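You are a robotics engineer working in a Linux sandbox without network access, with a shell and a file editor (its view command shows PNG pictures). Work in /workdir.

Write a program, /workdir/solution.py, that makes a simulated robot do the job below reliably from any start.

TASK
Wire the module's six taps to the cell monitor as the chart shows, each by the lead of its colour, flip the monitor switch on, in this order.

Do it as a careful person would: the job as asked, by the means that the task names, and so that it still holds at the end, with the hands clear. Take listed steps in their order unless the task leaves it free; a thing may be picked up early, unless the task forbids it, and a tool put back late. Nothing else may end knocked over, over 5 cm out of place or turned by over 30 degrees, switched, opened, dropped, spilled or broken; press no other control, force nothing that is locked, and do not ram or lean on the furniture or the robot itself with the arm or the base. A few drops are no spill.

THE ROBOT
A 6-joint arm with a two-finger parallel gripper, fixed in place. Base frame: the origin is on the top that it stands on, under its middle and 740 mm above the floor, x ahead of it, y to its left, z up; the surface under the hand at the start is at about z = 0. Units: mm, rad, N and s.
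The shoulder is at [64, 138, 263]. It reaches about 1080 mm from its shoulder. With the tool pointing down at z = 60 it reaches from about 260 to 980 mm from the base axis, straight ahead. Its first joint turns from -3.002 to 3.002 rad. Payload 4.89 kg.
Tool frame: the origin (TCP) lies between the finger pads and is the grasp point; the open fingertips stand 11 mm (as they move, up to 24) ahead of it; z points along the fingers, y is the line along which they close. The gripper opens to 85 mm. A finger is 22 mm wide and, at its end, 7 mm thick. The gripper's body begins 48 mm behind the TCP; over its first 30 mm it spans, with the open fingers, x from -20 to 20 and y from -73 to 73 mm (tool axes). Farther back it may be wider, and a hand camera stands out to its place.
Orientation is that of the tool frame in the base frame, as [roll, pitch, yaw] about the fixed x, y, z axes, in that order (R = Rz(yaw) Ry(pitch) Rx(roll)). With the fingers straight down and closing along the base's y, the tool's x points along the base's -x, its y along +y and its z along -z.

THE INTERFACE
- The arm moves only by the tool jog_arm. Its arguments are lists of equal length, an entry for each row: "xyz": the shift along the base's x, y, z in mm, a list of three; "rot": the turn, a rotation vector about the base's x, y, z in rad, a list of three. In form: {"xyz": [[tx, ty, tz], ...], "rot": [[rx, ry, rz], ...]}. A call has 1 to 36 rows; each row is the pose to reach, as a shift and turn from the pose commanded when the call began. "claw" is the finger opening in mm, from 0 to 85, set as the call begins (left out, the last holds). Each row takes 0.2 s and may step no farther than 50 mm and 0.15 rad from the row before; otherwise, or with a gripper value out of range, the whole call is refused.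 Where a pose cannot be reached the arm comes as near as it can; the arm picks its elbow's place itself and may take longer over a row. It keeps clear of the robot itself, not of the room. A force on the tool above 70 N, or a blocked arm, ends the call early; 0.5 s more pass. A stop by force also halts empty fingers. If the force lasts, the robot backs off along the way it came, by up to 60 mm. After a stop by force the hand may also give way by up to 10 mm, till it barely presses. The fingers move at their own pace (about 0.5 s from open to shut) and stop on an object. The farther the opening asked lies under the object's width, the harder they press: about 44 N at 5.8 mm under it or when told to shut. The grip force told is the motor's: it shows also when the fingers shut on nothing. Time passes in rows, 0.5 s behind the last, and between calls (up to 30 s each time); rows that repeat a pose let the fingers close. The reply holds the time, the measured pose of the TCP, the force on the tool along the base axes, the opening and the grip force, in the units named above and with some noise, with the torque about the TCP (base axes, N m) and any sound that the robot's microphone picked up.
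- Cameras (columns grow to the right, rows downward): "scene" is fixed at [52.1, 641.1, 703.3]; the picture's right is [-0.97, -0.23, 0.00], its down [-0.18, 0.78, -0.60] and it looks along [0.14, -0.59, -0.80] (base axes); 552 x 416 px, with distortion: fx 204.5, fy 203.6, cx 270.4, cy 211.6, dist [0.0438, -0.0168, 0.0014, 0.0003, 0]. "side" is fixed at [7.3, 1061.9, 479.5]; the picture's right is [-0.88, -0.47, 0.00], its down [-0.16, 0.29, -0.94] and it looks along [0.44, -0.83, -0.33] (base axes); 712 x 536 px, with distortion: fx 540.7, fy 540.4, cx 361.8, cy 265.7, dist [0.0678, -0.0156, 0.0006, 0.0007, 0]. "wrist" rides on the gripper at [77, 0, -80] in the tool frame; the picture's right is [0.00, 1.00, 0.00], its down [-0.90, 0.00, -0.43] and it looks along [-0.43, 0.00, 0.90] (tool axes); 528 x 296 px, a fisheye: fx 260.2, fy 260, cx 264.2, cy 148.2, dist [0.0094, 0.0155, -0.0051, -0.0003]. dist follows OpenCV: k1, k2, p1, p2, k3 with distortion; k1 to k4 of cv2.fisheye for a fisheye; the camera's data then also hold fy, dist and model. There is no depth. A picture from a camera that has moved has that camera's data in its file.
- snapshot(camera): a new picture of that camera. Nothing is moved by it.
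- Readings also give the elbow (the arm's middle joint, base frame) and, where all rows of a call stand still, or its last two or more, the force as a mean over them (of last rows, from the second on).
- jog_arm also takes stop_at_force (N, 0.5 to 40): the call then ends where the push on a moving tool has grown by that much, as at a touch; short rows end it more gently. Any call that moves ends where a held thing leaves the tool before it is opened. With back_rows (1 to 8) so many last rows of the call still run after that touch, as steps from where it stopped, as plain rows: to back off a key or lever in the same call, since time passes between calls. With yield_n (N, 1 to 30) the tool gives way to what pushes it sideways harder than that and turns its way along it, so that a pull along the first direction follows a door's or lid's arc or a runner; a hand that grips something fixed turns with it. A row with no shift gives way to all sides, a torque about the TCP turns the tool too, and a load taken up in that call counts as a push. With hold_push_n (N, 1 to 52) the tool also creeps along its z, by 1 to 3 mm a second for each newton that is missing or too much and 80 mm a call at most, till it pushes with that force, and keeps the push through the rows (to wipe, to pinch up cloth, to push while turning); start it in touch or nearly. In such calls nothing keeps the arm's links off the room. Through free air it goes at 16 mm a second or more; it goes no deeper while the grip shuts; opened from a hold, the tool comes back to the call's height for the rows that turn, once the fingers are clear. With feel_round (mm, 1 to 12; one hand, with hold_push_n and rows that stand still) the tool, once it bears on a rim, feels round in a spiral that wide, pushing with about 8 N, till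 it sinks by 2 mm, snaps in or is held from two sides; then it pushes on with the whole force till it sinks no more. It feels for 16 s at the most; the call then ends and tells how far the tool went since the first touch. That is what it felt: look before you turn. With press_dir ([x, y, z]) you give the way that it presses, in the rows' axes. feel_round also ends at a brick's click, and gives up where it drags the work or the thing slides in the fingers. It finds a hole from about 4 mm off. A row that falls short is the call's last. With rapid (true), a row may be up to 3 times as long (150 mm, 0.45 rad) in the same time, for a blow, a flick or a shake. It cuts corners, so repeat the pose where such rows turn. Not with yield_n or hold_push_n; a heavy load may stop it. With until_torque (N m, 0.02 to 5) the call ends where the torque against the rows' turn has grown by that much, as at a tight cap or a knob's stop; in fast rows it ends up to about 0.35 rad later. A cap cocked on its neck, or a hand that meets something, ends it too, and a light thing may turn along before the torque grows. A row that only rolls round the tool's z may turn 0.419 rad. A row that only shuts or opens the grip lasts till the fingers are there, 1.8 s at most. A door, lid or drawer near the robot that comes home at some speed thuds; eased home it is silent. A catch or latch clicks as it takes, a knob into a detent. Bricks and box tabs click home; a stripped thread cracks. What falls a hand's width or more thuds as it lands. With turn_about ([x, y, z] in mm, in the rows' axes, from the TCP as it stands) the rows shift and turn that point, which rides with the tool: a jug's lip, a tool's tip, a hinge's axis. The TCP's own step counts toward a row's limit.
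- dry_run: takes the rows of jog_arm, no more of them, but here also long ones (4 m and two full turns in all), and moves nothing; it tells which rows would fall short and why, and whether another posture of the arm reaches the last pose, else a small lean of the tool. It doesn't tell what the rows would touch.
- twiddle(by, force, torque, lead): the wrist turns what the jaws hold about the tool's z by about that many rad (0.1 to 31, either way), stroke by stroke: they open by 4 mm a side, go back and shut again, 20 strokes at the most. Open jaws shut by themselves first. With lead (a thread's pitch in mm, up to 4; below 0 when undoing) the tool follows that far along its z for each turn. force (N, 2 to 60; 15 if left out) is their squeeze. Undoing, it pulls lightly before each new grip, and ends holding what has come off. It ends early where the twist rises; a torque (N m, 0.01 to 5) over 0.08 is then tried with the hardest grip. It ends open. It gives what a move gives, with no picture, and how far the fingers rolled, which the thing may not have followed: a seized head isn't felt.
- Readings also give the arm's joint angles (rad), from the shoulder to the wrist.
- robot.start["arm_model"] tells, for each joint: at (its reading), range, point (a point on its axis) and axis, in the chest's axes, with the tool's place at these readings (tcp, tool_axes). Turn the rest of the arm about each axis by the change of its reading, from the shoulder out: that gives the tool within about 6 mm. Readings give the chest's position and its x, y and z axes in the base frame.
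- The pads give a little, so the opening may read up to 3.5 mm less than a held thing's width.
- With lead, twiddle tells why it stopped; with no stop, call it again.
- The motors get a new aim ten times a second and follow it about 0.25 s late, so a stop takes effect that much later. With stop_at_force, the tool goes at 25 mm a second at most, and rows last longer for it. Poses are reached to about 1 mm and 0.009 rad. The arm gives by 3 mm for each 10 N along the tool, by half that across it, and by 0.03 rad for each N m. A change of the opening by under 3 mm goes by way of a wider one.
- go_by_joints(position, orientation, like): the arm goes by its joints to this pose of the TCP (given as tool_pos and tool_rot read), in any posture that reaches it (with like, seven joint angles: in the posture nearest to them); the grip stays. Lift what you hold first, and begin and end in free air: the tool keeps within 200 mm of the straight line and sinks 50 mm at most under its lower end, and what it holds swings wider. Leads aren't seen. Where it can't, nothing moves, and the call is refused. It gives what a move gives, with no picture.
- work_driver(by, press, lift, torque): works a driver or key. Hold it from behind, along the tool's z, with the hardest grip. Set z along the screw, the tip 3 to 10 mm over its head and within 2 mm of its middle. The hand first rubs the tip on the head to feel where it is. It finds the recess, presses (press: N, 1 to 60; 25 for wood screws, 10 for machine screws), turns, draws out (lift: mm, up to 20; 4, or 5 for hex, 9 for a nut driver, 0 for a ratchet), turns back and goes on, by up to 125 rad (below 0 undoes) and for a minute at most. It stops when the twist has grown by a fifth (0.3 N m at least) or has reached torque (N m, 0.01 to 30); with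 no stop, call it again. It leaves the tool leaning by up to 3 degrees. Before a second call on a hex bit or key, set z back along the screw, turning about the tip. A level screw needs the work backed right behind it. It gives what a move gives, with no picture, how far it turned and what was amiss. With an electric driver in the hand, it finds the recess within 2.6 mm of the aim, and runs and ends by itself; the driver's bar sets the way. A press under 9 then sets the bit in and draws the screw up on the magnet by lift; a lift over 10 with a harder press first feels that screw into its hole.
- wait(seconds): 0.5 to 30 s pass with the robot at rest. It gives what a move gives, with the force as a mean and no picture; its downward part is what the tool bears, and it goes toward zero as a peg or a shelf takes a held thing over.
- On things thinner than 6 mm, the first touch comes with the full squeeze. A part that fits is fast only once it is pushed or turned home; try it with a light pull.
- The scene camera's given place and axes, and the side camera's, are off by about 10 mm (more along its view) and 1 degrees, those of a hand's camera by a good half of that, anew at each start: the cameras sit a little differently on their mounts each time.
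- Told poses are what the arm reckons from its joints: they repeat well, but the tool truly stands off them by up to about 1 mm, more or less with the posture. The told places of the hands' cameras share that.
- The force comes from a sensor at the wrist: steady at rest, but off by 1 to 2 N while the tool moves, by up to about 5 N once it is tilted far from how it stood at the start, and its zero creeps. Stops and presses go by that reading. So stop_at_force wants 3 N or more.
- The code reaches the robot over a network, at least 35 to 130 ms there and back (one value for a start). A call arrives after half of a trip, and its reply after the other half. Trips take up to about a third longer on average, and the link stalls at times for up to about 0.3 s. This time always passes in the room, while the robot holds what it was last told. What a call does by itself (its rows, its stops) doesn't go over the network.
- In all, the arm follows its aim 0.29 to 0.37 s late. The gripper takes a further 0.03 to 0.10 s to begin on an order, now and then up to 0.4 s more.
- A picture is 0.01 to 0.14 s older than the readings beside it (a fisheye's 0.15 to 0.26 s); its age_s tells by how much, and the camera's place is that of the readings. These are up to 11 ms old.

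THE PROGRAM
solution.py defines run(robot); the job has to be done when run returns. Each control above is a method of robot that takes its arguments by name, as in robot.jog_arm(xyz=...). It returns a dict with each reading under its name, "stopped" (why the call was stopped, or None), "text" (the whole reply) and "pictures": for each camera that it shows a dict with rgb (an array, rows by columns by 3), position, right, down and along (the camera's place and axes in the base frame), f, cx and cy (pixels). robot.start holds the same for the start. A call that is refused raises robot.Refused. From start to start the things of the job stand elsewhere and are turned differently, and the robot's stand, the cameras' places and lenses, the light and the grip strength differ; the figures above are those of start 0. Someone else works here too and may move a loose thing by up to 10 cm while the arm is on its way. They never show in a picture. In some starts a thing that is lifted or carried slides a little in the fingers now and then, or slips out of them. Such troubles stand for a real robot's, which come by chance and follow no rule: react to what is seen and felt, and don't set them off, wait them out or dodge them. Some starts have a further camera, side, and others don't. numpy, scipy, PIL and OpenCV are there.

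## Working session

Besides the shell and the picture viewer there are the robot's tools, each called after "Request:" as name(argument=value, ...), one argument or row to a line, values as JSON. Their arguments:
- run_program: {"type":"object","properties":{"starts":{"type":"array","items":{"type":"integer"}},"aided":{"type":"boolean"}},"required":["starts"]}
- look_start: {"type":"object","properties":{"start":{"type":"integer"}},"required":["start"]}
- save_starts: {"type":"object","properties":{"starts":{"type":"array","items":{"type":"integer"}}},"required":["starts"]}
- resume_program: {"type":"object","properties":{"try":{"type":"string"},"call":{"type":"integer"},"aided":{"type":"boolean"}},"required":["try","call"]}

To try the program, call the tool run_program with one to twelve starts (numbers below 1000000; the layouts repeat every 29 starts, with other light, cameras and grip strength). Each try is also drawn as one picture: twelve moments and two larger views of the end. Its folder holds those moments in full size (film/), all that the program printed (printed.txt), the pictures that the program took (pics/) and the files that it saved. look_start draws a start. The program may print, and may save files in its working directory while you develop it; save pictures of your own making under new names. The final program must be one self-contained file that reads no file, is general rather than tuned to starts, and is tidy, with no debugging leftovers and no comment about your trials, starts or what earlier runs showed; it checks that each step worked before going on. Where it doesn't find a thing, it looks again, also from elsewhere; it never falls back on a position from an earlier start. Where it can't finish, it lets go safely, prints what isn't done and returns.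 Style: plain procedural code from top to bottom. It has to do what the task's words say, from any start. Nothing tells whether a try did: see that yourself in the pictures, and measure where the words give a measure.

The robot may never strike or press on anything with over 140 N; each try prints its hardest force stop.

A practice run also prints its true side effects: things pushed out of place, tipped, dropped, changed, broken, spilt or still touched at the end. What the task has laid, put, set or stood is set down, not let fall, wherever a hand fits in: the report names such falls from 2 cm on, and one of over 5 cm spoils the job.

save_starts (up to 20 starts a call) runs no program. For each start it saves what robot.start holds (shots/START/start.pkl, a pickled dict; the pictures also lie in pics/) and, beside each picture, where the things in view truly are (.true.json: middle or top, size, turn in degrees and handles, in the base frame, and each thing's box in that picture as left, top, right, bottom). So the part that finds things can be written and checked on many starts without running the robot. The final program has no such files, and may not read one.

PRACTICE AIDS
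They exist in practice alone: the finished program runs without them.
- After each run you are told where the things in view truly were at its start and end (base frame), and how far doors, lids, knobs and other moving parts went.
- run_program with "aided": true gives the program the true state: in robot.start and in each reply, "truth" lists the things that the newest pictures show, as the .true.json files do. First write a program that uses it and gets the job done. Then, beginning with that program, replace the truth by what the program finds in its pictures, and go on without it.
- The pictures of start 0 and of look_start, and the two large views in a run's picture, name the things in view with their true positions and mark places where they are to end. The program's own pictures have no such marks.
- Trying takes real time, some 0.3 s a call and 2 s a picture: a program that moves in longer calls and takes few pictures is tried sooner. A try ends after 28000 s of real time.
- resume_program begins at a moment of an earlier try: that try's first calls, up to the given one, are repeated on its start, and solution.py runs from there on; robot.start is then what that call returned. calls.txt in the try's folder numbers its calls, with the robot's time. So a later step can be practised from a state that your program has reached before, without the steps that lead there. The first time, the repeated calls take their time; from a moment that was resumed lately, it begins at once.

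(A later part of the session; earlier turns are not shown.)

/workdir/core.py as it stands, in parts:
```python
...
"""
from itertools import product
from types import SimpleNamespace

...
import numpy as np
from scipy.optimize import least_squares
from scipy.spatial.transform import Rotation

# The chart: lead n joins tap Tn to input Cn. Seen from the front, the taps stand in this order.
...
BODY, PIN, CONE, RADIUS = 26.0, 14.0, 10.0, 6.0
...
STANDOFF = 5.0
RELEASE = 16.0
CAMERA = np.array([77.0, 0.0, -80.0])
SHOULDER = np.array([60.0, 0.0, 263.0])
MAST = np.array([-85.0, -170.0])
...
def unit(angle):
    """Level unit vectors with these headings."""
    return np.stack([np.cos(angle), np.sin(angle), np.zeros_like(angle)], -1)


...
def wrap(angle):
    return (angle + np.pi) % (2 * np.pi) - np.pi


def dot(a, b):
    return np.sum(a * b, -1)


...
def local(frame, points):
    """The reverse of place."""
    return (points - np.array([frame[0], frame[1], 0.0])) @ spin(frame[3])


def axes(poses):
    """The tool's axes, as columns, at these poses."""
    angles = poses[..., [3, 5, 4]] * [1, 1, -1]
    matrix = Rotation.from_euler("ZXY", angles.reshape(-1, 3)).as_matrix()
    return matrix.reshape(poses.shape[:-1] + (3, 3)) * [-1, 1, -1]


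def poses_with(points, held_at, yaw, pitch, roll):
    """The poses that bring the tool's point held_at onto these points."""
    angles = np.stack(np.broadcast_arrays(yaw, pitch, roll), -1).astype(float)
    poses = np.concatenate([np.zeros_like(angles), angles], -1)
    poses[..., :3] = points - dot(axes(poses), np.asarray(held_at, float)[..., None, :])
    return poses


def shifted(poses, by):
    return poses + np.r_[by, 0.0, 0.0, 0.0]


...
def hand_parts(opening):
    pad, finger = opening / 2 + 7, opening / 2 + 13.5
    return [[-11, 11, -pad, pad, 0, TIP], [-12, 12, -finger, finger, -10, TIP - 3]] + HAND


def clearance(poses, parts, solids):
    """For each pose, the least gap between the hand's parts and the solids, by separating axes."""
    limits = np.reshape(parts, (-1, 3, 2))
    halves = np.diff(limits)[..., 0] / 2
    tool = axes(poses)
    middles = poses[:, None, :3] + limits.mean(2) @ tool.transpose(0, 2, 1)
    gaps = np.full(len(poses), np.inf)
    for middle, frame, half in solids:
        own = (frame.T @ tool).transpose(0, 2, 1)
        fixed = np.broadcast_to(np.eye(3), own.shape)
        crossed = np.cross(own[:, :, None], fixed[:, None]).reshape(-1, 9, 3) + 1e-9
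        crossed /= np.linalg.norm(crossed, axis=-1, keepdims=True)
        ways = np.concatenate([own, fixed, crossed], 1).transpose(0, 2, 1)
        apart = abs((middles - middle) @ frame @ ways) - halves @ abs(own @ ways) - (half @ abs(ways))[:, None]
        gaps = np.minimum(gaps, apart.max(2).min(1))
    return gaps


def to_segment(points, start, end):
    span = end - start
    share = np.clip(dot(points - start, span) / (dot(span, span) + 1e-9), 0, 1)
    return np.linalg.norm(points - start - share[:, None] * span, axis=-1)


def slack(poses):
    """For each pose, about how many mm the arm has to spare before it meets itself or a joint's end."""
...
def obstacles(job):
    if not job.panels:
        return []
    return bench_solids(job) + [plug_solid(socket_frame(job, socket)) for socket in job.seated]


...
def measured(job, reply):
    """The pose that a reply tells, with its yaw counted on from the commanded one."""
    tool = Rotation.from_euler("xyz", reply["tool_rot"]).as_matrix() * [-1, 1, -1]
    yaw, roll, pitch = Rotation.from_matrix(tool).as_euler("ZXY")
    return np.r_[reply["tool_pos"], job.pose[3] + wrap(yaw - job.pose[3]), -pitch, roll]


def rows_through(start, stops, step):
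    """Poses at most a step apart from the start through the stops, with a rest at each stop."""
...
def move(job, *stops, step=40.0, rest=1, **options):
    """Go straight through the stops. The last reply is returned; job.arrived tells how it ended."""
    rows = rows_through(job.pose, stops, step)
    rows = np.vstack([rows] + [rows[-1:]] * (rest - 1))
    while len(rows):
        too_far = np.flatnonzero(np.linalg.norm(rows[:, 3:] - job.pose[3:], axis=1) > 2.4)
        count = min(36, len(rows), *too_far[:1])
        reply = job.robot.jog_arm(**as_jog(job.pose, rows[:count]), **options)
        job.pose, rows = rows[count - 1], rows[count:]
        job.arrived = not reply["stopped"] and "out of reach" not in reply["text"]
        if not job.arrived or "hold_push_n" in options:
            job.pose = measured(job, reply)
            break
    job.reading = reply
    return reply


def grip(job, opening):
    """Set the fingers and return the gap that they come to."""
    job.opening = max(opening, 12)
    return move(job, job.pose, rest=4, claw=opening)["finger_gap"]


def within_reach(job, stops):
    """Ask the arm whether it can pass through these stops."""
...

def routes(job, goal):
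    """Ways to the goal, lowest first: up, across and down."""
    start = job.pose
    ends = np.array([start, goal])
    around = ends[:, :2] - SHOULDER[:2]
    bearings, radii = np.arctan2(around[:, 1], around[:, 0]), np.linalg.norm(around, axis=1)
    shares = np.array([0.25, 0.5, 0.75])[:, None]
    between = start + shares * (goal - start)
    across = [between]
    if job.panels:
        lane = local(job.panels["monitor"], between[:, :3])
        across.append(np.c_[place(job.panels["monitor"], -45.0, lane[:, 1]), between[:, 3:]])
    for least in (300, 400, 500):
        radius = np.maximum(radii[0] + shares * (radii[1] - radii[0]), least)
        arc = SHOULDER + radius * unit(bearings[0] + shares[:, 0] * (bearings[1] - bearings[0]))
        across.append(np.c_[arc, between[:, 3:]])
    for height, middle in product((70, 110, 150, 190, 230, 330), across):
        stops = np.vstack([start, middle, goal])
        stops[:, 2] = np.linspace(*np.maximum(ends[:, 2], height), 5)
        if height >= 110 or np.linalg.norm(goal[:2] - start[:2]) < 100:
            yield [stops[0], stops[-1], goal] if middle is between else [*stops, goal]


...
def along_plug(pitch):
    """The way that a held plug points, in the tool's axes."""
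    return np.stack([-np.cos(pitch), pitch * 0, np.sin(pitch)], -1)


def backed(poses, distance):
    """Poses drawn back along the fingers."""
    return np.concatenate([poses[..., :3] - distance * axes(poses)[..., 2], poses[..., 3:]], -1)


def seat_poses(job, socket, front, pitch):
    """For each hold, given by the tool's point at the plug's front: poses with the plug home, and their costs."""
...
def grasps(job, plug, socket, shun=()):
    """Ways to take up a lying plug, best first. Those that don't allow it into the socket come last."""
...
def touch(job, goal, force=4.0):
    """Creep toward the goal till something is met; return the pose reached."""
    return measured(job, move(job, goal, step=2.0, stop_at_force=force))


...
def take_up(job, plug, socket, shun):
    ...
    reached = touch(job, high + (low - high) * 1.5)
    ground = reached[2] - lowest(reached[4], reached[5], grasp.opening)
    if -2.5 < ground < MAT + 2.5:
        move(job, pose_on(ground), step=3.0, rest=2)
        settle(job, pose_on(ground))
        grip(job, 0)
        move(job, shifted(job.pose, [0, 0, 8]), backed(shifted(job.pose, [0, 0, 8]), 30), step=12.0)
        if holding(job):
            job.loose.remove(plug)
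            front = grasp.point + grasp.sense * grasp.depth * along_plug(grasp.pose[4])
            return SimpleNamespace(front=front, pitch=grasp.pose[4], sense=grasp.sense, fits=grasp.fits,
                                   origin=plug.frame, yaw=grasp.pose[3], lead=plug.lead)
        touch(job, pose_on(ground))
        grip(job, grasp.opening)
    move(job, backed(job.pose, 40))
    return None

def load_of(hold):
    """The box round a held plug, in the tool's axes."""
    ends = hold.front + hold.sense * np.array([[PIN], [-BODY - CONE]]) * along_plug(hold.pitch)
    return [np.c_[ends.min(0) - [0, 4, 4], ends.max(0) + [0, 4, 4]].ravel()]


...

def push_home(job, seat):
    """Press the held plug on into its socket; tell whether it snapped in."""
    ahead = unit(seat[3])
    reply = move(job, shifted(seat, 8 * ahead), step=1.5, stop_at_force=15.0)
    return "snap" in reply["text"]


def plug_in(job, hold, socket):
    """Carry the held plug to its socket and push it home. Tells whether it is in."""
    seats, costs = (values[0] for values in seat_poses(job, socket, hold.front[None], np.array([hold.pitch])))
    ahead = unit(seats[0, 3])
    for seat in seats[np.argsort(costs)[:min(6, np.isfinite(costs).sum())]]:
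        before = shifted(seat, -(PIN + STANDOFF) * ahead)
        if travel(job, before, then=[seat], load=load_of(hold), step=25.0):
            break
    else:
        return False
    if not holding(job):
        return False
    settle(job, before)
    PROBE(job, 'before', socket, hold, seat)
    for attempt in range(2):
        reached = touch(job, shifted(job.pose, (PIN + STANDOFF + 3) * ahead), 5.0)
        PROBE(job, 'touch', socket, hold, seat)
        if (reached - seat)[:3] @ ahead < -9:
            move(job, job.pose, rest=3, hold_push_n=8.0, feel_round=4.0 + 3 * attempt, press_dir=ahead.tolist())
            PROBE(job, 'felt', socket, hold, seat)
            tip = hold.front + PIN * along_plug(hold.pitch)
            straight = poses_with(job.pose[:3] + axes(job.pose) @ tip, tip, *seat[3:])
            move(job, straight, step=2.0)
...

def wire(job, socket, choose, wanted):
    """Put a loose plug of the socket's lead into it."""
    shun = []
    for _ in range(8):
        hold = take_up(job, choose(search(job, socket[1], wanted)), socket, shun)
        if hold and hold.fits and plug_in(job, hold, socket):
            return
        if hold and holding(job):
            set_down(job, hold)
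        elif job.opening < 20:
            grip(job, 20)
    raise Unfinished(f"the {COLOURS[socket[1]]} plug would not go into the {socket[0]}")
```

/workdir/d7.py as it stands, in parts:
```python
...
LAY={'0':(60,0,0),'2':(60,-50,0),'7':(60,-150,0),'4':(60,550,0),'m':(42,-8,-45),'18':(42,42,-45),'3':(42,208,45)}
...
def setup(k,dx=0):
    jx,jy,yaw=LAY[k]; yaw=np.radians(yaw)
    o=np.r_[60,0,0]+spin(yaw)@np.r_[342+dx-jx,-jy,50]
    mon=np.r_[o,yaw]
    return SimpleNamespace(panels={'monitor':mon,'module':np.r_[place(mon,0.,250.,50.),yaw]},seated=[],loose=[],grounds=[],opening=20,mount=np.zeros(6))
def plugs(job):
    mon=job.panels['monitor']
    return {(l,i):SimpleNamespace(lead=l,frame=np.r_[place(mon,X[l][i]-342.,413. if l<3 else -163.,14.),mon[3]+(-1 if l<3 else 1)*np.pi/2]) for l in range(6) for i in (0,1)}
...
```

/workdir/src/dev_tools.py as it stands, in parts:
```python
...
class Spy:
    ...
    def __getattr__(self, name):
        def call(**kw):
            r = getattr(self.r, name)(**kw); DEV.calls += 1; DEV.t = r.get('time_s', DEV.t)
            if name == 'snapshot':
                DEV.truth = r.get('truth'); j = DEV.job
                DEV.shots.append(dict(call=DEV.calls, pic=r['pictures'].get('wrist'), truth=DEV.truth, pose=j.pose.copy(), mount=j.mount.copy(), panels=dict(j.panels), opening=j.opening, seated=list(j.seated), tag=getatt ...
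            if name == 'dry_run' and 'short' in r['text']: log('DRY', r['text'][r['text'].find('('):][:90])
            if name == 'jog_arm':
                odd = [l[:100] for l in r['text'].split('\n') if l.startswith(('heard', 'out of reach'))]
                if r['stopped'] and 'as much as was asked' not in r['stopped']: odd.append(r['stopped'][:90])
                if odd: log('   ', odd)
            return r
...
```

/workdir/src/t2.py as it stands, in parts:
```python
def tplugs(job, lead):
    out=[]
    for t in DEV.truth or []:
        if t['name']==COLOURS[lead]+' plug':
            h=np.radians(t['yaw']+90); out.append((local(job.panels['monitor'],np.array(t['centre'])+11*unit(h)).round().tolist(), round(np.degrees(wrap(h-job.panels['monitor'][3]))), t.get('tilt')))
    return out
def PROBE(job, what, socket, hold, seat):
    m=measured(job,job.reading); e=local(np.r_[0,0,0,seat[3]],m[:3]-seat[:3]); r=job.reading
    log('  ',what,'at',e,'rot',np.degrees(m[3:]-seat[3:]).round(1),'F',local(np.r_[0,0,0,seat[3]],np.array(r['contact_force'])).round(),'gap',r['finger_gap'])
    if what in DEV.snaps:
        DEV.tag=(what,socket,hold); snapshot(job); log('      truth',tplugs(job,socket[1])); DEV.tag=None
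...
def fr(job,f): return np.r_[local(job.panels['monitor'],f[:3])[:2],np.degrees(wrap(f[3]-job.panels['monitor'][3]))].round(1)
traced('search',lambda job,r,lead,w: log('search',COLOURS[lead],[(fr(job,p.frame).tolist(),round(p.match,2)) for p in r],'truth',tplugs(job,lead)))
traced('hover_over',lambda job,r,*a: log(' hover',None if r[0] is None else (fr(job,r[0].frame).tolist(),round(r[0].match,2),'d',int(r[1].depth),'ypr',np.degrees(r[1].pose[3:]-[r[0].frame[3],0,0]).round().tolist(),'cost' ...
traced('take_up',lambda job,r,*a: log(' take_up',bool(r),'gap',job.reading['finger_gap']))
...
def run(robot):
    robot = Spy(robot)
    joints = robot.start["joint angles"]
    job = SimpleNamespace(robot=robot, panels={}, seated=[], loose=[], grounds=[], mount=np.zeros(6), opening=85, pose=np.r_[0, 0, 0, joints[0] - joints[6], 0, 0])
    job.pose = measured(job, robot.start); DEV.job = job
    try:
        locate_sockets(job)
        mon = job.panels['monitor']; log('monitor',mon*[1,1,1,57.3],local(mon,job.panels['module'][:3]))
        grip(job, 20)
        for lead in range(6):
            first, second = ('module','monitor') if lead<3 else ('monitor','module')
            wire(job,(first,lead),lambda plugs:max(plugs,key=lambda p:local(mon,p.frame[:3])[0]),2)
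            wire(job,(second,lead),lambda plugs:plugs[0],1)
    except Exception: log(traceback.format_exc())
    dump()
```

```bash
cd /workdir && python - <<'E'
s=open('/workdir/src/p2_move.py').read()
a=s.index('def routes')
s=s[:a]+'''def route(job, goal, parts, wary):
    """The shortest clear way to the goal through random poses, as its stops, or None."""
    ends, solids, random = np.array([job.pose, goal]), obstacles(job), np.random.default_rng(wary)
    end_gaps, end_slacks = clearance(ends, parts, solids), slack(ends)

    def clear(poses):
        offsets = poses[:, None] - ends
        away = np.maximum(np.linalg.norm(offsets * TRAVEL_COST, axis=2) - 25, 0)
        height = np.min(ends[:, 2] - 1 + np.linalg.norm(offsets[..., :2], axis=2), 1).clip(None, 100)
        return ((poses[:, 2] > height)
                & (slack(poses) > np.min(np.minimum(end_slacks - 1, 2) + 0.1 * wary * away, 1).clip(None, 2 + 6 * wary))
                & (clearance(poses, parts, solids) > np.min(end_gaps - 0.5 + 0.3 * away, 1).clip(None, 12)))

    nodes = ends[0] + random.uniform(-0.5, 1.5, (700, 1)).clip(0, 1) * (ends[1] - ends[0])
    nodes[:, 2] += random.exponential(60, 700)
    nodes += random.normal(0, [110, 110, 0, 0.35, 0.25, 0.35], (700, 6)) * random.uniform(0, 1, (700, 1)) ** 2
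    nodes = np.vstack([ends, nodes[clear(nodes)][:200]])
    lengths = np.linalg.norm((nodes[:, None] - nodes) * TRAVEL_COST, axis=2)
    lengths = lengths + lengths ** 2 / 1500 + 40
    checked = set()
    for _ in range(500):
        parents, path = dijkstra(lengths, indices=1, return_predecessors=True)[1], [0]
        if parents[0] < 0:
            return None
        while path[-1] != 1:
            path.append(parents[path[-1]])
        for a, b in set(zip(path, path[1:])) - checked:
            checked.add((a, b))
            if not clear(rows_through(nodes[a], [nodes[b]], 8.0)).all():
                lengths[a, b] = lengths[b, a] = np.inf
        if np.isfinite(lengths[path[:-1], path[1:]]).all():
            return list(nodes[path[1:]])
    return None


def travel(job, goal, then=(), load=(), step=40.0):
    """Go to the goal by a clear way, provided that the poses 'then' can be reached from there."""
    for wary in range(3):
        stops = route(job, goal, hand_parts(job.opening) + list(load), wary)
        if stops and within_reach(job, stops + list(then)):
            move(job, *stops, step=step, rest=2)
            return job.arrived
    return False


'''
s=s.replace('''        job.pose, rows = rows[count - 1], rows[count:]
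''','''        job.pose, rows = rows[count - 1], rows[count:]
        job.heard += "".join(line for line in reply["text"].splitlines() if line.startswith("heard"))
''')
open('/workdir/src/p2_move.py','w').write(s)
s=open('/workdir/src/p1_head.py').read()
s=s.replace("from itertools import product\n","").replace("from scipy.optimize import least_squares\n","from scipy.optimize import least_squares\nfrom scipy.sparse.csgraph import dijkstra\n")
s=s.replace("RELEASE = 16.0\n","RELEASE = 16.0\nTRAVEL_COST = np.array([1, 1, 1, 80, 150, 150])\n")
open('/workdir/src/p1_head.py','w').write(s)
s=open('/workdir/src/p7_handle.py').read()
s=s.replace("job.loose.remove(plug)","job.loose = [other for other in job.loose if other is not plug]")
a=s.index('def push_home'); b=s.index('def plug_in')
s=s[:a]+s[b:]
a=s.index('    for attempt in range(2):'); b=s.index('def wire')
s=s[:a]+'''    job.heard, tip = "", hold.front + PIN * along_plug(hold.pitch)
    for width, force in ((0, 15.0), (4, 18.0), (7, 26.0)):
        if width and (measured(job, job.reading) - seat)[:3] @ ahead < -6:
            move(job, job.pose, rest=3, hold_push_n=8.0, feel_round=width, press_dir=ahead.tolist())
            PROBE(job, 'felt', socket, hold, seat)
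            move(job, poses_with(job.pose[:3] + axes(job.pose) @ tip, tip, *seat[3:]), step=2.0)
        touch(job, shifted(job.pose, ((seat - job.pose)[:3] @ ahead + 10) * ahead), force)
        PROBE(job, 'pushed', socket, hold, seat)
        if "snap" in job.heard:
            grip(job, RELEASE)
            move(job, backed(job.pose, 15), step=8.0)
            job.seated.append(socket)
            return True
    move(job, shifted(job.pose, ((before - job.pose)[:3] @ ahead) * ahead), before, step=5.0)
    return False


'''+s[b:]
open('/workdir/src/p7_handle.py','w').write(s)
s=open('/workdir/src/t2.py').read()
s=s.replace("grounds=[],","grounds=[], heard='',").replace("round(p.match,2)","float(round(p.match,2))").replace("round(r[0].match,2)","float(round(r[0].match,2))").replace("round(r[1].cost,1)","float(round(r[1].cost,1))").replace("np.degrees(r[1].pose[3:]-[r[0].frame[3],0,0])","np.degrees(wrap(r[1].pose[3:]-[r[0].frame[3],0,0]))")
s=s.replace("h=np.radians(t['yaw']+90); out.append((local(job.panels['monitor'],np.array(t['centre'])+11*unit(h)).round().tolist(), round(np.degrees(wrap(h-job.panels['monitor'][3]))), t.get('tilt')))","h=np.radians(t['yaw']+90); out.append('(%.0f,%.0f,%.0f|%.0f,%s)'%(*local(job.panels['monitor'],np.array(t['centre'])),np.degrees(wrap(h-job.panels['monitor'][3])), t.get('tilt')))").replace("    return out\n","    return ' '.join(out)\n")
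open('/workdir/src/t2.py','w').write(s)
s=open('/workdir/src/dev_tools.py').read()
s=s.replace("if r['stopped'] and 'as much as was asked' not in r['stopped']: odd","odd=[o for o in odd if o!='heard: snap']\n                if r['stopped'] and 'as much as was asked' not in r['stopped'] and 'it sank and bears' not in r['stopped']: odd")
open('/workdir/src/dev_tools.py','w').write(s)
E
cat src/p[1-7]_*.py > core.py; cat > d10.py <<'E'
from d7 import *
for k in LAY:
    job=setup(k); P=plugs(job); mon=job.panels['monitor']; line=''; tt=0
    for l in range(6):
        for i,name in zip((1,0),('module','monitor') if l<3 else ('monitor','module')):
            job.loose=list(P.values()); p=P.pop((l,i)); G=grasps(job,p,(name,l))
            if G and G[0].fits:
                g=G[0]; hold=SimpleNamespace(front=g.point+g.depth*along_plug(g.pose[4]),pitch=g.pose[4],sense=1)
                S,c=seat_poses(job,(name,l),hold.front[None],g.pose[4:5]); seat=S[0,c[0].argmin()]
                job.pose=backed(shifted(g.pose,[0,0,8]),30); t=time.time()
                R=route(job,shifted(seat,-19*unit(seat[3])),hand_parts(12)+load_of(hold),0); tt=max(tt,time.time()-t)
                if R is None: line+=f' {name}{l}:FAIL'
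                else:
                    L=local(mon,np.array(R)[:-1,:3]); line+=f" {name[2]}{l}:"+'/'.join('%.0f,%.0f,%.0f'%tuple(a) for a in L)
            job.seated.append((name,l))
    print(k,line,f'{tt:.1f}s')
E
python d10.py
```

```text
0  d0:-58,399,114/-46,351,103 n0:-114,396,118/-48,119,108 module1:FAIL monitor1:FAIL d2:-61,380,149 n2:-68,375,135/-45,172,131/-62,40,95 n3:-31,-138,123/-64,-58,119 d3:-46,-111,144/-42,-27,168/-47,186,109 n4:-65,-125,140 d4:-83,-162,129/-48,105,127/-53,248,106 monitor5:FAIL module5:FAIL 1.8s
2  d0:-58,399,114/-46,351,103 n0:-114,396,118/-68,133,125 module1:FAIL monitor1:FAIL d2:-61,380,149 n2:-68,376,135/-45,146,123/-63,37,96 monitor3:FAIL module3:FAIL n4:-63,-130,139 module4:FAIL monitor5:FAIL module5:FAIL 2.0s
7  d0:-58,399,114/-46,351,103 n0:-114,395,119/-66,130,126 module1:FAIL n1:-7,417,129/-57,99,126 d2:-61,380,149 n2:-27,392,126/-45,191,122/-61,32,98 monitor3:FAIL module3:FAIL monitor4:FAIL module4:FAIL n5:35,-172,110/-58,-175,137 module5:FAIL 2.1s
4  d0:-60,403,104/-45,351,107 monitor0:FAIL module1:FAIL n1:-7,417,129/-57,99,126 d2:-31,417,123/-60,314,98 n2:-20,392,128/-63,67,128 n3:-49,-111,158/-55,-36,103 d3:-47,-111,144/-52,180,103 n4:-64,-115,154 d4:-118,-162,118/-79,44,101/-52,248,103 monitor5:FAIL module5:FAIL 2.0s
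m  d0:-66,399,114/-46,351,103 n0:-105,388,125/-52,149,139 module1:FAIL monitor1:FAIL d2:-36,404,124/-62,296,98 n2:-54,423,99/-50,256,112/-51,43,105 monitor3:FAIL d3:-45,-111,145/-56,144,135 n4:-58,-113,156 module4:FAIL monitor5:FAIL module5:FAIL 2.2s
18  d0:-66,399,114/-46,351,103 n0:-105,388,124/-48,121,107 module1:FAIL monitor1:FAIL d2:-36,404,124/-62,296,98 monitor2:FAIL monitor3:FAIL d3:-39,-107,151/-66,172,113 monitor5:FAIL module5:FAIL 2.0s
3  d0:-58,390,136 monitor0:FAIL module1:FAIL monitor1:FAIL module2:FAIL monitor2:FAIL monitor3:FAIL d3:-48,-111,148/-74,141,141 n4:-61,-120,141 module4:FAIL monitor5:FAIL module5:FAIL 2.4s
```

```bash
cd /workdir && python - <<'E'
s=open('/workdir/src/p1_head.py').read()
a=s.index('def clearance'); b=s.index('def to_segment')
s=s[:a]+'''def clearance(poses, parts, solids):
    """For each pose, the least gap up to 20 mm between the hand's parts and the solids, by separating axes."""
    limits = np.reshape(parts, (-1, 3, 2))
    halves = np.diff(limits)[..., 0] / 2
    tool = axes(poses)
    middles = poses[:, None, :3] + limits.mean(2) @ tool.transpose(0, 2, 1)
    gaps = np.full(len(poses), 20.0)
    for middle, frame, half in solids:
        offsets = (middles - middle) @ frame
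        pose, part = np.nonzero((abs(offsets) - half).max(-1) < np.linalg.norm(halves, axis=1) + 20)
        own = (frame.T @ tool[pose]).transpose(0, 2, 1)
        fixed = np.broadcast_to(np.eye(3), own.shape)
        crossed = np.cross(own[:, :, None], fixed[:, None]).reshape(-1, 9, 3) + 1e-9
        ways = np.concatenate([own, fixed, crossed / np.linalg.norm(crossed, axis=-1, keepdims=True)], 1)
        apart = (abs(dot(ways, offsets[pose, part, None])) - abs(ways) @ half
                 - dot(abs(ways @ own.transpose(0, 2, 1)), halves[part, None]))
        np.minimum.at(gaps, pose, apart.max(1))
    return gaps


'''+s[b:]
open('/workdir/src/p1_head.py','w').write(s)
s=open('/workdir/src/p2_move.py').read()
a=s.index('    nodes = ends[0] + random'); b=s.index('    checked = set()')
s=s[:a]+'''    if clear(rows_through(job.pose, [goal], 8.0)).all():
        return [goal]
    nodes = ends[0] + random.uniform(-0.4, 1.4, (2000, 1)).clip(0, 1) * (ends[1] - ends[0])
    nodes[:, 2] += random.exponential(60, 2000)
    nodes += random.normal(0, [110, 110, 0, 0.4, 0.25, 0.35], (2000, 6)) * random.uniform(0, 1, (2000, 1)) ** 2
    nodes = np.vstack([ends, nodes[clear(nodes)][:130 + 60 * wary]])
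    a, b = np.triu_indices(len(nodes), 1)
    for share in (0.5, 0.2, 0.8):
        keep = clear(nodes[a] + share * (nodes[b] - nodes[a]))
        a, b = a[keep], b[keep]
    lengths = np.full((len(nodes), len(nodes)), np.inf)
    lengths[a, b] = lengths[b, a] = np.linalg.norm((nodes[a] - nodes[b]) * TRAVEL_COST, axis=1) + 30
'''+s[b:]
s=s.replace("    for _ in range(500):\n        parents","    for _ in range(1000):\n        parents")
open('/workdir/src/p2_move.py','w').write(s)
s=open('/workdir/src/p3_see.py').read()
print('> 15' in s)
E
cat src/p[1-7]_*.py > core.py; python d10.py
```

```text
True
0  d0:-66,390,119/-49,360,97 n0:-114,405,109/-53,124,133 d1:-7,391,164/-53,247,136 n1:-9,394,178/-56,73,134 d2:-21,399,127/-47,337,126/-48,312,96 n2:-49,397,108/-58,41,134 n3:-8,-188,80/-51,-98,150 d3:-61,-127,131/-39,-20,149/-52,75,145/-42,198,84 n4:-57,-133,148 d4:-110,-178,92/-40,-7,165/-57,202,154 n5:49,-177,100/-71,-158,147 d5:16,-150,206/-65,128,180 0.5s
2  d0:-66,390,119/-49,360,97 n0:-114,404,109/-51,122,120 d1:-7,391,164/-53,247,136 n1:-9,396,179/-56,71,136 d2:-21,399,127/-47,337,126/-48,312,96 n2:-30,418,100/-58,112,124/-46,26,93 n3:-13,-180,94/-30,-126,210/-56,6,134 d3:-47,-166,104/-20,112,219/-57,207,89 n4:-56,-138,147 d4:-107,-192,92/-41,-10,166/-27,128,204/-52,229,139 n5:37,-175,97/-71,-162,145 d5:16,-150,207/-63,127,180 0.5s
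7  d0:-66,390,119/-49,360,97 n0:-114,404,109/-41,88,99 d1:-7,391,164/-53,247,136 n1:4,437,123/-63,122,180 d2:-21,399,127/-47,337,126/-48,312,96 n2:-49,437,97/-54,74,145 n3:3,-167,159/-69,-25,181 d3:16,-171,210/-11,77,200/-65,177,136 n4:-51,-172,125/-30,4,220/-46,-37,189/-51,-20,126 d4:-44,-176,209/27,135,281/-57,265,119 n5:49,-181,96/-83,-135,134 d5:16,-150,207/-69,98,147 0.5s
4  d0:-61,405,103/-48,359,100 n0:-57,433,147/-71,129,144 d1:-7,391,164/-53,247,136 n1:4,437,123/-63,122,180 d2:-21,399,127/-47,337,126/-48,312,96 n2:-42,437,99/-53,74,147 n3:-13,-182,95/-69,-84,147 d3:-58,-128,132/-68,132,148 n4:-58,-129,149 d4:-119,-159,103/-68,200,146 n5:59,-181,91/-69,-152,148 d5:16,-150,207/-69,98,147 0.5s
m  d0:-70,407,101/-55,372,117 n0:-114,405,109/-49,97,104 d1:-21,382,175/-70,280,135 n1:9,425,122/-42,323,129/-51,64,103 d2:-61,381,164 n2:-49,397,108/-49,33,103 n3:-17,-147,216/-66,-8,134 d3:-54,-82,184/-55,198,97 n4:-56,-127,163 d4:-100,-170,121/-82,-39,178/-62,266,100 n5:40,-170,146/-60,-117,180 d5:16,-149,207/-63,100,180 0.6s
18  d0:-70,407,101/-55,372,117 n0:-114,405,109/-49,101,103 d1:-21,382,175/-70,280,135 n1:-0,388,176/-1,176,214/-115,17,319 d2:-61,381,164 n2:-49,380,143/-8,97,177/-49,6,159/-49,17,103 n3:-66,-102,176/-52,-12,106 d3:-48,-81,186/-54,198,100 n5:25,-155,178/-49,-59,203/-49,-79,106 d5:-14,-157,167/-47,-31,175/-48,168,100 0.5s
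3  d0:-59,393,119/-51,360,96 n0:-120,434,89/-63,360,127/-57,90,131 d1:20,382,183/-52,259,145 n1:27,386,177/-62,119,145 d2:-19,396,139/-49,340,121/-45,295,83 n2:-49,436,97/-101,139,157/-42,19,85 n3:-8,-190,89/-67,-74,145 d3:-52,-180,102/-77,92,145/-43,199,84 n4:-63,-123,161 d4:-109,-152,107/-42,263,100 n5:44,-174,109/-52,-127,146 d5:-9,-173,196/-62,61,144/-44,160,83 0.5s
```

```bash
cd /workdir; wc -l src/*.py; cat src/p1_head.py src/p2_move.py
```

```text
   24 src/dev_tools.py
  209 src/p1_head.py
  116 src/p2_move.py
   63 src/p3_see.py
  146 src/p4_fixture.py
  118 src/p5_plugs.py
   71 src/p6_plan.py
  157 src/p7_handle.py
   19 src/t1.py
   39 src/t2.py
  962 total
"""Wire the module's six taps to the cell monitor, then turn the monitor's switch on.

A pose is [x, y, z, yaw, pitch, roll]: the TCP in the base frame, the heading of a plug between
the fingers, the hand's lean back toward its camera, and its roll about that plug.
A frame is [x, y, z, yaw]: for a panel, the middle of its socket row and the way into it; for a
plug, the place where its pin leaves its body and the way that the pin points.
"""
from types import SimpleNamespace

import cv2
import numpy as np
from scipy.optimize import least_squares
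from scipy.sparse.csgraph import dijkstra
from scipy.spatial.transform import Rotation

# The chart: lead n joins tap Tn to input Cn. Seen from the front, the taps stand in this order.
COLOURS = ("black", "brown", "red", "orange", "yellow", "green")
TAP_ORDER = (0, 2, 4, 1, 3, 5)
HUES = (None, 22, 0, 20, 45, 135)

# Sizes of the parts, in mm.
SOCKET_Y = 85.0 - 34.0 * np.arange(6)
SOCKET_Z = 50.0
RING_RADIUS = {"monitor": 12.0, "module": 10.0}
MODULE_Y = 250.0
MONITOR_TOP, MODULE_TOP, KNOB_TOP = 125.0, 108.0, 152.0
KNOB = np.array([39.5, -55.0])
KNOB_OFF, KNOB_ON = np.radians(33.0), np.radians(-35.0)
BODY, PIN, CONE, RADIUS = 26.0, 14.0, 10.0, 6.0
TIP = 24.5
MAT = 8.0
HOVER = 70.0
STANDOFF = 5.0
RELEASE = 16.0
TRAVEL_COST = np.array([1, 1, 1, 80, 150, 150])
CAMERA = np.array([77.0, 0.0, -80.0])
SHOULDER = np.array([60.0, 0.0, 263.0])
MAST = np.array([-85.0, -170.0])

# A plug's outline in its frame, as points and the way inward, each x + iy: front, flanks, cone and cable.
OUTLINE = np.array([[y * 1j, -1] for y in np.linspace(-4.5, 4.5, 6)]
                   + [[x + y * side * 1j, -side * 1j] for side in (-1, 1) for x, y in (
                       (-2, 6), (-7, 6), (-11, 6), (-15, 6), (-19, 6), (-23, 6), (-29, 4.2), (-32, 3.5),
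                       (-35, 2.7), (-38, 2.4), (-41, 2.4), (-44, 2.4))])
MATCH = 0.55
SOFT = 0.08

# Where to look for the leads, in the monitor's frame.
SEARCH_SPOTS = [(-40, 440), (-40, -190), (-110, 330), (-110, 130), (-110, -70), (-40, 580), (-40, -330),
                (-200, 440), (-200, -190), (100, 480), (-240, 130)]

# Solids as [x from, x to, y from, y to, z from, z to].
STAND = [-120, 152, -210, 130, 70, 98]
MONITOR = [[0, 168, -110, 110, 0, MONITOR_TOP], [24, 55, -70, -40, MONITOR_TOP, 134]]
MODULE = [[0, 23, -105, 105, 0, 88], [23, 180, -92, 92, 0, 120]]
BASE_PLATE = [-8, 190, -122, 368, 0, 12]
CHART_AND_BIN = [[130, 300, -520, -130, 0, 290], [-120, 130, -640, -450, 0, 110]]
HAND = [[-14.5, 14.5, -32, 32, -20, -10], [-15.5, 15.5, -42, 42, -30, -20],
        [-17.5, 17.5, -54, 54, -48, -30], [-19.5, 19.5, -65, 65, -103, -48],
        [-34, 34, -34, 34, -240, -103], [-53, -20, -16, 16, -121, -83], [66, 100, -14, 14, -120, -80]]


class Unfinished(Exception):
    """A step that could not be done."""


# ---------------------------------------------------------------- geometry

def unit(angle):
    """Level unit vectors with these headings."""
    return np.stack([np.cos(angle), np.sin(angle), np.zeros_like(angle)], -1)


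def spin(angle):
    return Rotation.from_euler("z", angle).as_matrix()


def wrap(angle):
    return (angle + np.pi) % (2 * np.pi) - np.pi


def dot(a, b):
    return np.sum(a * b, -1)


def place(frame, x, y, z=0.0):
    """Base coordinates of points given along a frame's axes, with z as their height."""
    local = np.stack(np.broadcast_arrays(x, y, z), -1)
    return local @ spin(frame[3]).T + [frame[0], frame[1], 0.0]


def local(frame, points):
    """The reverse of place."""
    return (points - np.array([frame[0], frame[1], 0.0])) @ spin(frame[3])


def axes(poses):
    """The tool's axes, as columns, at these poses."""
    angles = poses[..., [3, 5, 4]] * [1, 1, -1]
    matrix = Rotation.from_euler("ZXY", angles.reshape(-1, 3)).as_matrix()
    return matrix.reshape(poses.shape[:-1] + (3, 3)) * [-1, 1, -1]


def poses_with(points, held_at, yaw, pitch, roll):
    """The poses that bring the tool's point held_at onto these points."""
    angles = np.stack(np.broadcast_arrays(yaw, pitch, roll), -1).astype(float)
    poses = np.concatenate([np.zeros_like(angles), angles], -1)
    poses[..., :3] = points - dot(axes(poses), np.asarray(held_at, float)[..., None, :])
    return poses


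def shifted(poses, by):
    return poses + np.r_[by, 0.0, 0.0, 0.0]


def grid(*values):
    """Every combination of these values, as one flat array for each."""
    return [part.ravel() for part in np.meshgrid(*values, indexing="ij")]


def solid(limits, frame=(0.0, 0.0, 0.0, 0.0)):
    """A box in a frame, as its middle, axes and half sizes."""
    limits = np.reshape(limits, (3, 2)).astype(float)
    return place(frame, *limits.mean(1)), spin(frame[3]), np.diff(limits)[:, 0] / 2


def hand_parts(opening):
    pad, finger = opening / 2 + 7, opening / 2 + 13.5
    return [[-11, 11, -pad, pad, 0, TIP], [-12, 12, -finger, finger, -10, TIP - 3]] + HAND


def clearance(poses, parts, solids):
    """For each pose, the least gap up to 20 mm between the hand's parts and the solids, by separating axes."""
    limits = np.reshape(parts, (-1, 3, 2))
    halves = np.diff(limits)[..., 0] / 2
    tool = axes(poses)
    middles = poses[:, None, :3] + limits.mean(2) @ tool.transpose(0, 2, 1)
    gaps = np.full(len(poses), 20.0)
    for middle, frame, half in solids:
        offsets = (middles - middle) @ frame
        pose, part = np.nonzero((abs(offsets) - half).max(-1) < np.linalg.norm(halves, axis=1) + 20)
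        own = (frame.T @ tool[pose]).transpose(0, 2, 1)
        fixed = np.broadcast_to(np.eye(3), own.shape)
        crossed = np.cross(own[:, :, None], fixed[:, None]).reshape(-1, 9, 3) + 1e-9
        ways = np.concatenate([own, fixed, crossed / np.linalg.norm(crossed, axis=-1, keepdims=True)], 1)
        apart = (abs(dot(ways, offsets[pose, part, None])) - abs(ways) @ half
                 - dot(abs(ways @ own.transpose(0, 2, 1)), halves[part, None]))
        np.minimum.at(gaps, pose, apart.max(1))
    return gaps


def to_segment(points, start, end):
    span = end - start
    share = np.clip(dot(points - start, span) / (dot(span, span) + 1e-9), 0, 1)
    return np.linalg.norm(points - start - share[:, None] * span, axis=-1)


def slack(poses):
    """For each pose, about how many mm the arm has to spare before it meets itself or a joint's end."""
    tool = axes(poses)
    wrist = poses[:, :3] - 242 * tool[:, :, 2] - SHOULDER
    radius = np.maximum(np.hypot(wrist[:, 0], wrist[:, 1]), 135)
    first = np.arctan2(wrist[:, 1], wrist[:, 0]) - np.arcsin(134 / radius)
    ahead, aside = unit(first), unit(first + np.pi / 2)
    link = np.cross(aside, tool[:, :, 2])
    link /= np.linalg.norm(link, axis=-1, keepdims=True)
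    out, up = dot(wrist + 100 * link, ahead), wrist[:, 2] + 100 * link[:, 2]
    span = np.hypot(out, up)
    bend = np.arccos(np.clip((span ** 2 - 425 ** 2 - 392 ** 2) / (2 * 425 * 392), -1, 1))
    second = np.arctan2(out, up) - np.arctan2(392 * np.sin(bend), 425 + 392 * np.cos(bend))
    last = np.arctan2(dot(tool[:, :, 0], np.cross(tool[:, :, 2], link)), dot(tool[:, :, 0], link))
    last = first - poses[:, 3] + wrap(last - first + poses[:, 3])
    root = SHOULDER + 138 * aside
    elbow = root + 425 * (np.sin(second)[:, None] * ahead + np.cos(second)[:, None] * [0, 0, 1])
    mast = np.broadcast_to(MAST, (len(poses), 2))
    return np.min([span - np.interp(up, [75, 100, 150], [150, 152, 158]), 800 - span, out - 60,
                   200 * (3.02 - abs(last)), 200 * (first + 1.84),
                   to_segment(mast, elbow[:, :2], (elbow - 131 * aside)[:, :2]) - 112,
                   to_segment(poses[:, :3] + tool @ CAMERA, root, elbow) - 115,
                   to_segment(poses[:, :3] - 142 * tool[:, :, 2], root, elbow) - 200,
                   clearance(poses, hand_parts(24), [solid(STAND)]) - 12], 0)


def bench_solids(job):
    """The module, the monitor and what else stands on the bench."""
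    monitor, module = job.panels["monitor"], job.panels["module"]
    bar = np.r_[place(monitor, *KNOB), monitor[3] + KNOB_OFF]
    return ([solid(box, monitor) for box in MONITOR + [BASE_PLATE] + CHART_AND_BIN]
            + [solid(box, module) for box in MODULE] + [solid([-18, 18, -6, 6, MONITOR_TOP, KNOB_TOP + 1], bar)])


def plug_solid(frame):
    return solid([-BODY - CONE / 2, 0, -5, 5, frame[2] - 4.5, frame[2] + 4.5], frame)


def socket_frame(job, socket):
    """The frame of a plug that is home in this socket, a pair of a panel's name and a lead's number."""
    name, lead = socket
    panel = job.panels[name]
    column = lead if name == "monitor" else TAP_ORDER.index(lead)
    return np.r_[place(panel, 0.0, SOCKET_Y[column], panel[2]), panel[3]]


def obstacles(job):
    if not job.panels:
        return []
    return bench_solids(job) + [plug_solid(socket_frame(job, socket)) for socket in job.seated]


# ---------------------------------------------------------------- motion

def measured(job, reply):
    """The pose that a reply tells, with its yaw counted on from the commanded one."""
    tool = Rotation.from_euler("xyz", reply["tool_rot"]).as_matrix() * [-1, 1, -1]
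    yaw, roll, pitch = Rotation.from_matrix(tool).as_euler("ZXY")
    return np.r_[reply["tool_pos"], job.pose[3] + wrap(yaw - job.pose[3]), -pitch, roll]


def rows_through(start, stops, step):
    """Poses at most a step apart from the start through the stops, with a rest at each stop."""
    rows = []
    for stop in stops:
        change = stop - start
        count = int(np.ceil(max(np.linalg.norm(change[:3]) / step, np.linalg.norm(change[3:]) / 0.12)))
        if count:
            rows += [start + change * (k + 1) / count for k in range(count)] + [stop]
        start = stop
    return np.array(rows or [start])


def as_jog(start, rows):
    """Rows as shifts and turns from the start."""
    turns = Rotation.from_matrix(axes(rows) @ axes(start).T).as_rotvec()
    for k in range(1, len(turns)):
        other = turns[k] * (1 - 2 * np.pi / (np.linalg.norm(turns[k]) + 1e-9))
        if np.linalg.norm(other - turns[k - 1]) < np.linalg.norm(turns[k] - turns[k - 1]):
            turns[k] = other
    return {"xyz": (rows[:, :3] - start[:3]).tolist(), "rot": turns.tolist()}


def move(job, *stops, step=40.0, rest=1, **options):
    """Go straight through the stops. The last reply is returned; job.arrived tells how it ended."""
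    rows = rows_through(job.pose, stops, step)
    rows = np.vstack([rows] + [rows[-1:]] * (rest - 1))
    while len(rows):
        too_far = np.flatnonzero(np.linalg.norm(rows[:, 3:] - job.pose[3:], axis=1) > 2.4)
        count = min(36, len(rows), *too_far[:1])
        reply = job.robot.jog_arm(**as_jog(job.pose, rows[:count]), **options)
        job.pose, rows = rows[count - 1], rows[count:]
        job.heard += "".join(line for line in reply["text"].splitlines() if line.startswith("heard"))
        job.arrived = not reply["stopped"] and "out of reach" not in reply["text"]
        if not job.arrived or "hold_push_n" in options:
            job.pose = measured(job, reply)
            break
    job.reading = reply
    return reply


def grip(job, opening):
    """Set the fingers and return the gap that they come to."""
    job.opening = max(opening, 12)
    return move(job, job.pose, rest=4, claw=opening)["finger_gap"]


def within_reach(job, stops):
    """Ask the arm whether it can pass through these stops."""
    rows = rows_through(job.pose, stops, 60.0)
    rows = rows[np.unique(np.linspace(0, len(rows) - 1, 36).round().astype(int))]
    try:
        return "short" not in job.robot.dry_run(**as_jog(job.pose, rows))["text"]
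    except job.robot.Refused:
        return False


def route(job, goal, parts, wary):
    """The shortest clear way to the goal through random poses, as its stops, or None."""
    ends, solids, random = np.array([job.pose, goal]), obstacles(job), np.random.default_rng(wary)
    end_gaps, end_slacks = clearance(ends, parts, solids), slack(ends)

    def clear(poses):
        offsets = poses[:, None] - ends
        away = np.maximum(np.linalg.norm(offsets * TRAVEL_COST, axis=2) - 25, 0)
        height = np.min(ends[:, 2] - 1 + np.linalg.norm(offsets[..., :2], axis=2), 1).clip(None, 100)
        return ((poses[:, 2] > height)
                & (slack(poses) > np.min(np.minimum(end_slacks - 1, 2) + 0.1 * wary * away, 1).clip(None, 2 + 6 * wary))
                & (clearance(poses, parts, solids) > np.min(end_gaps - 0.5 + 0.3 * away, 1).clip(None, 12)))

    if clear(rows_through(job.pose, [goal], 8.0)).all():
        return [goal]
    nodes = ends[0] + random.uniform(-0.4, 1.4, (2000, 1)).clip(0, 1) * (ends[1] - ends[0])
    nodes[:, 2] += random.exponential(60, 2000)
    nodes += random.normal(0, [110, 110, 0, 0.4, 0.25, 0.35], (2000, 6)) * random.uniform(0, 1, (2000, 1)) ** 2
    nodes = np.vstack([ends, nodes[clear(nodes)][:130 + 60 * wary]])
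    a, b = np.triu_indices(len(nodes), 1)
    for share in (0.5, 0.2, 0.8):
        keep = clear(nodes[a] + share * (nodes[b] - nodes[a]))
        a, b = a[keep], b[keep]
    lengths = np.full((len(nodes), len(nodes)), np.inf)
    lengths[a, b] = lengths[b, a] = np.linalg.norm((nodes[a] - nodes[b]) * TRAVEL_COST, axis=1) + 30
    checked = set()
    for _ in range(1000):
        parents, path = dijkstra(lengths, indices=1, return_predecessors=True)[1], [0]
        if parents[0] < 0:
            return None
        while path[-1] != 1:
            path.append(parents[path[-1]])
        for a, b in set(zip(path, path[1:])) - checked:
            checked.add((a, b))
            if not clear(rows_through(nodes[a], [nodes[b]], 8.0)).all():
                lengths[a, b] = lengths[b, a] = np.inf
        if np.isfinite(lengths[path[:-1], path[1:]]).all():
            return list(nodes[path[1:]])
    return None


def travel(job, goal, then=(), load=(), step=40.0):
    """Go to the goal by a clear way, provided that the poses 'then' can be reached from there."""
    for wary in range(3):
        stops = route(job, goal, hand_parts(job.opening) + list(load), wary)
        if stops and within_reach(job, stops + list(then)):
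            move(job, *stops, step=step, rest=2)
            return job.arrived
    return False
```

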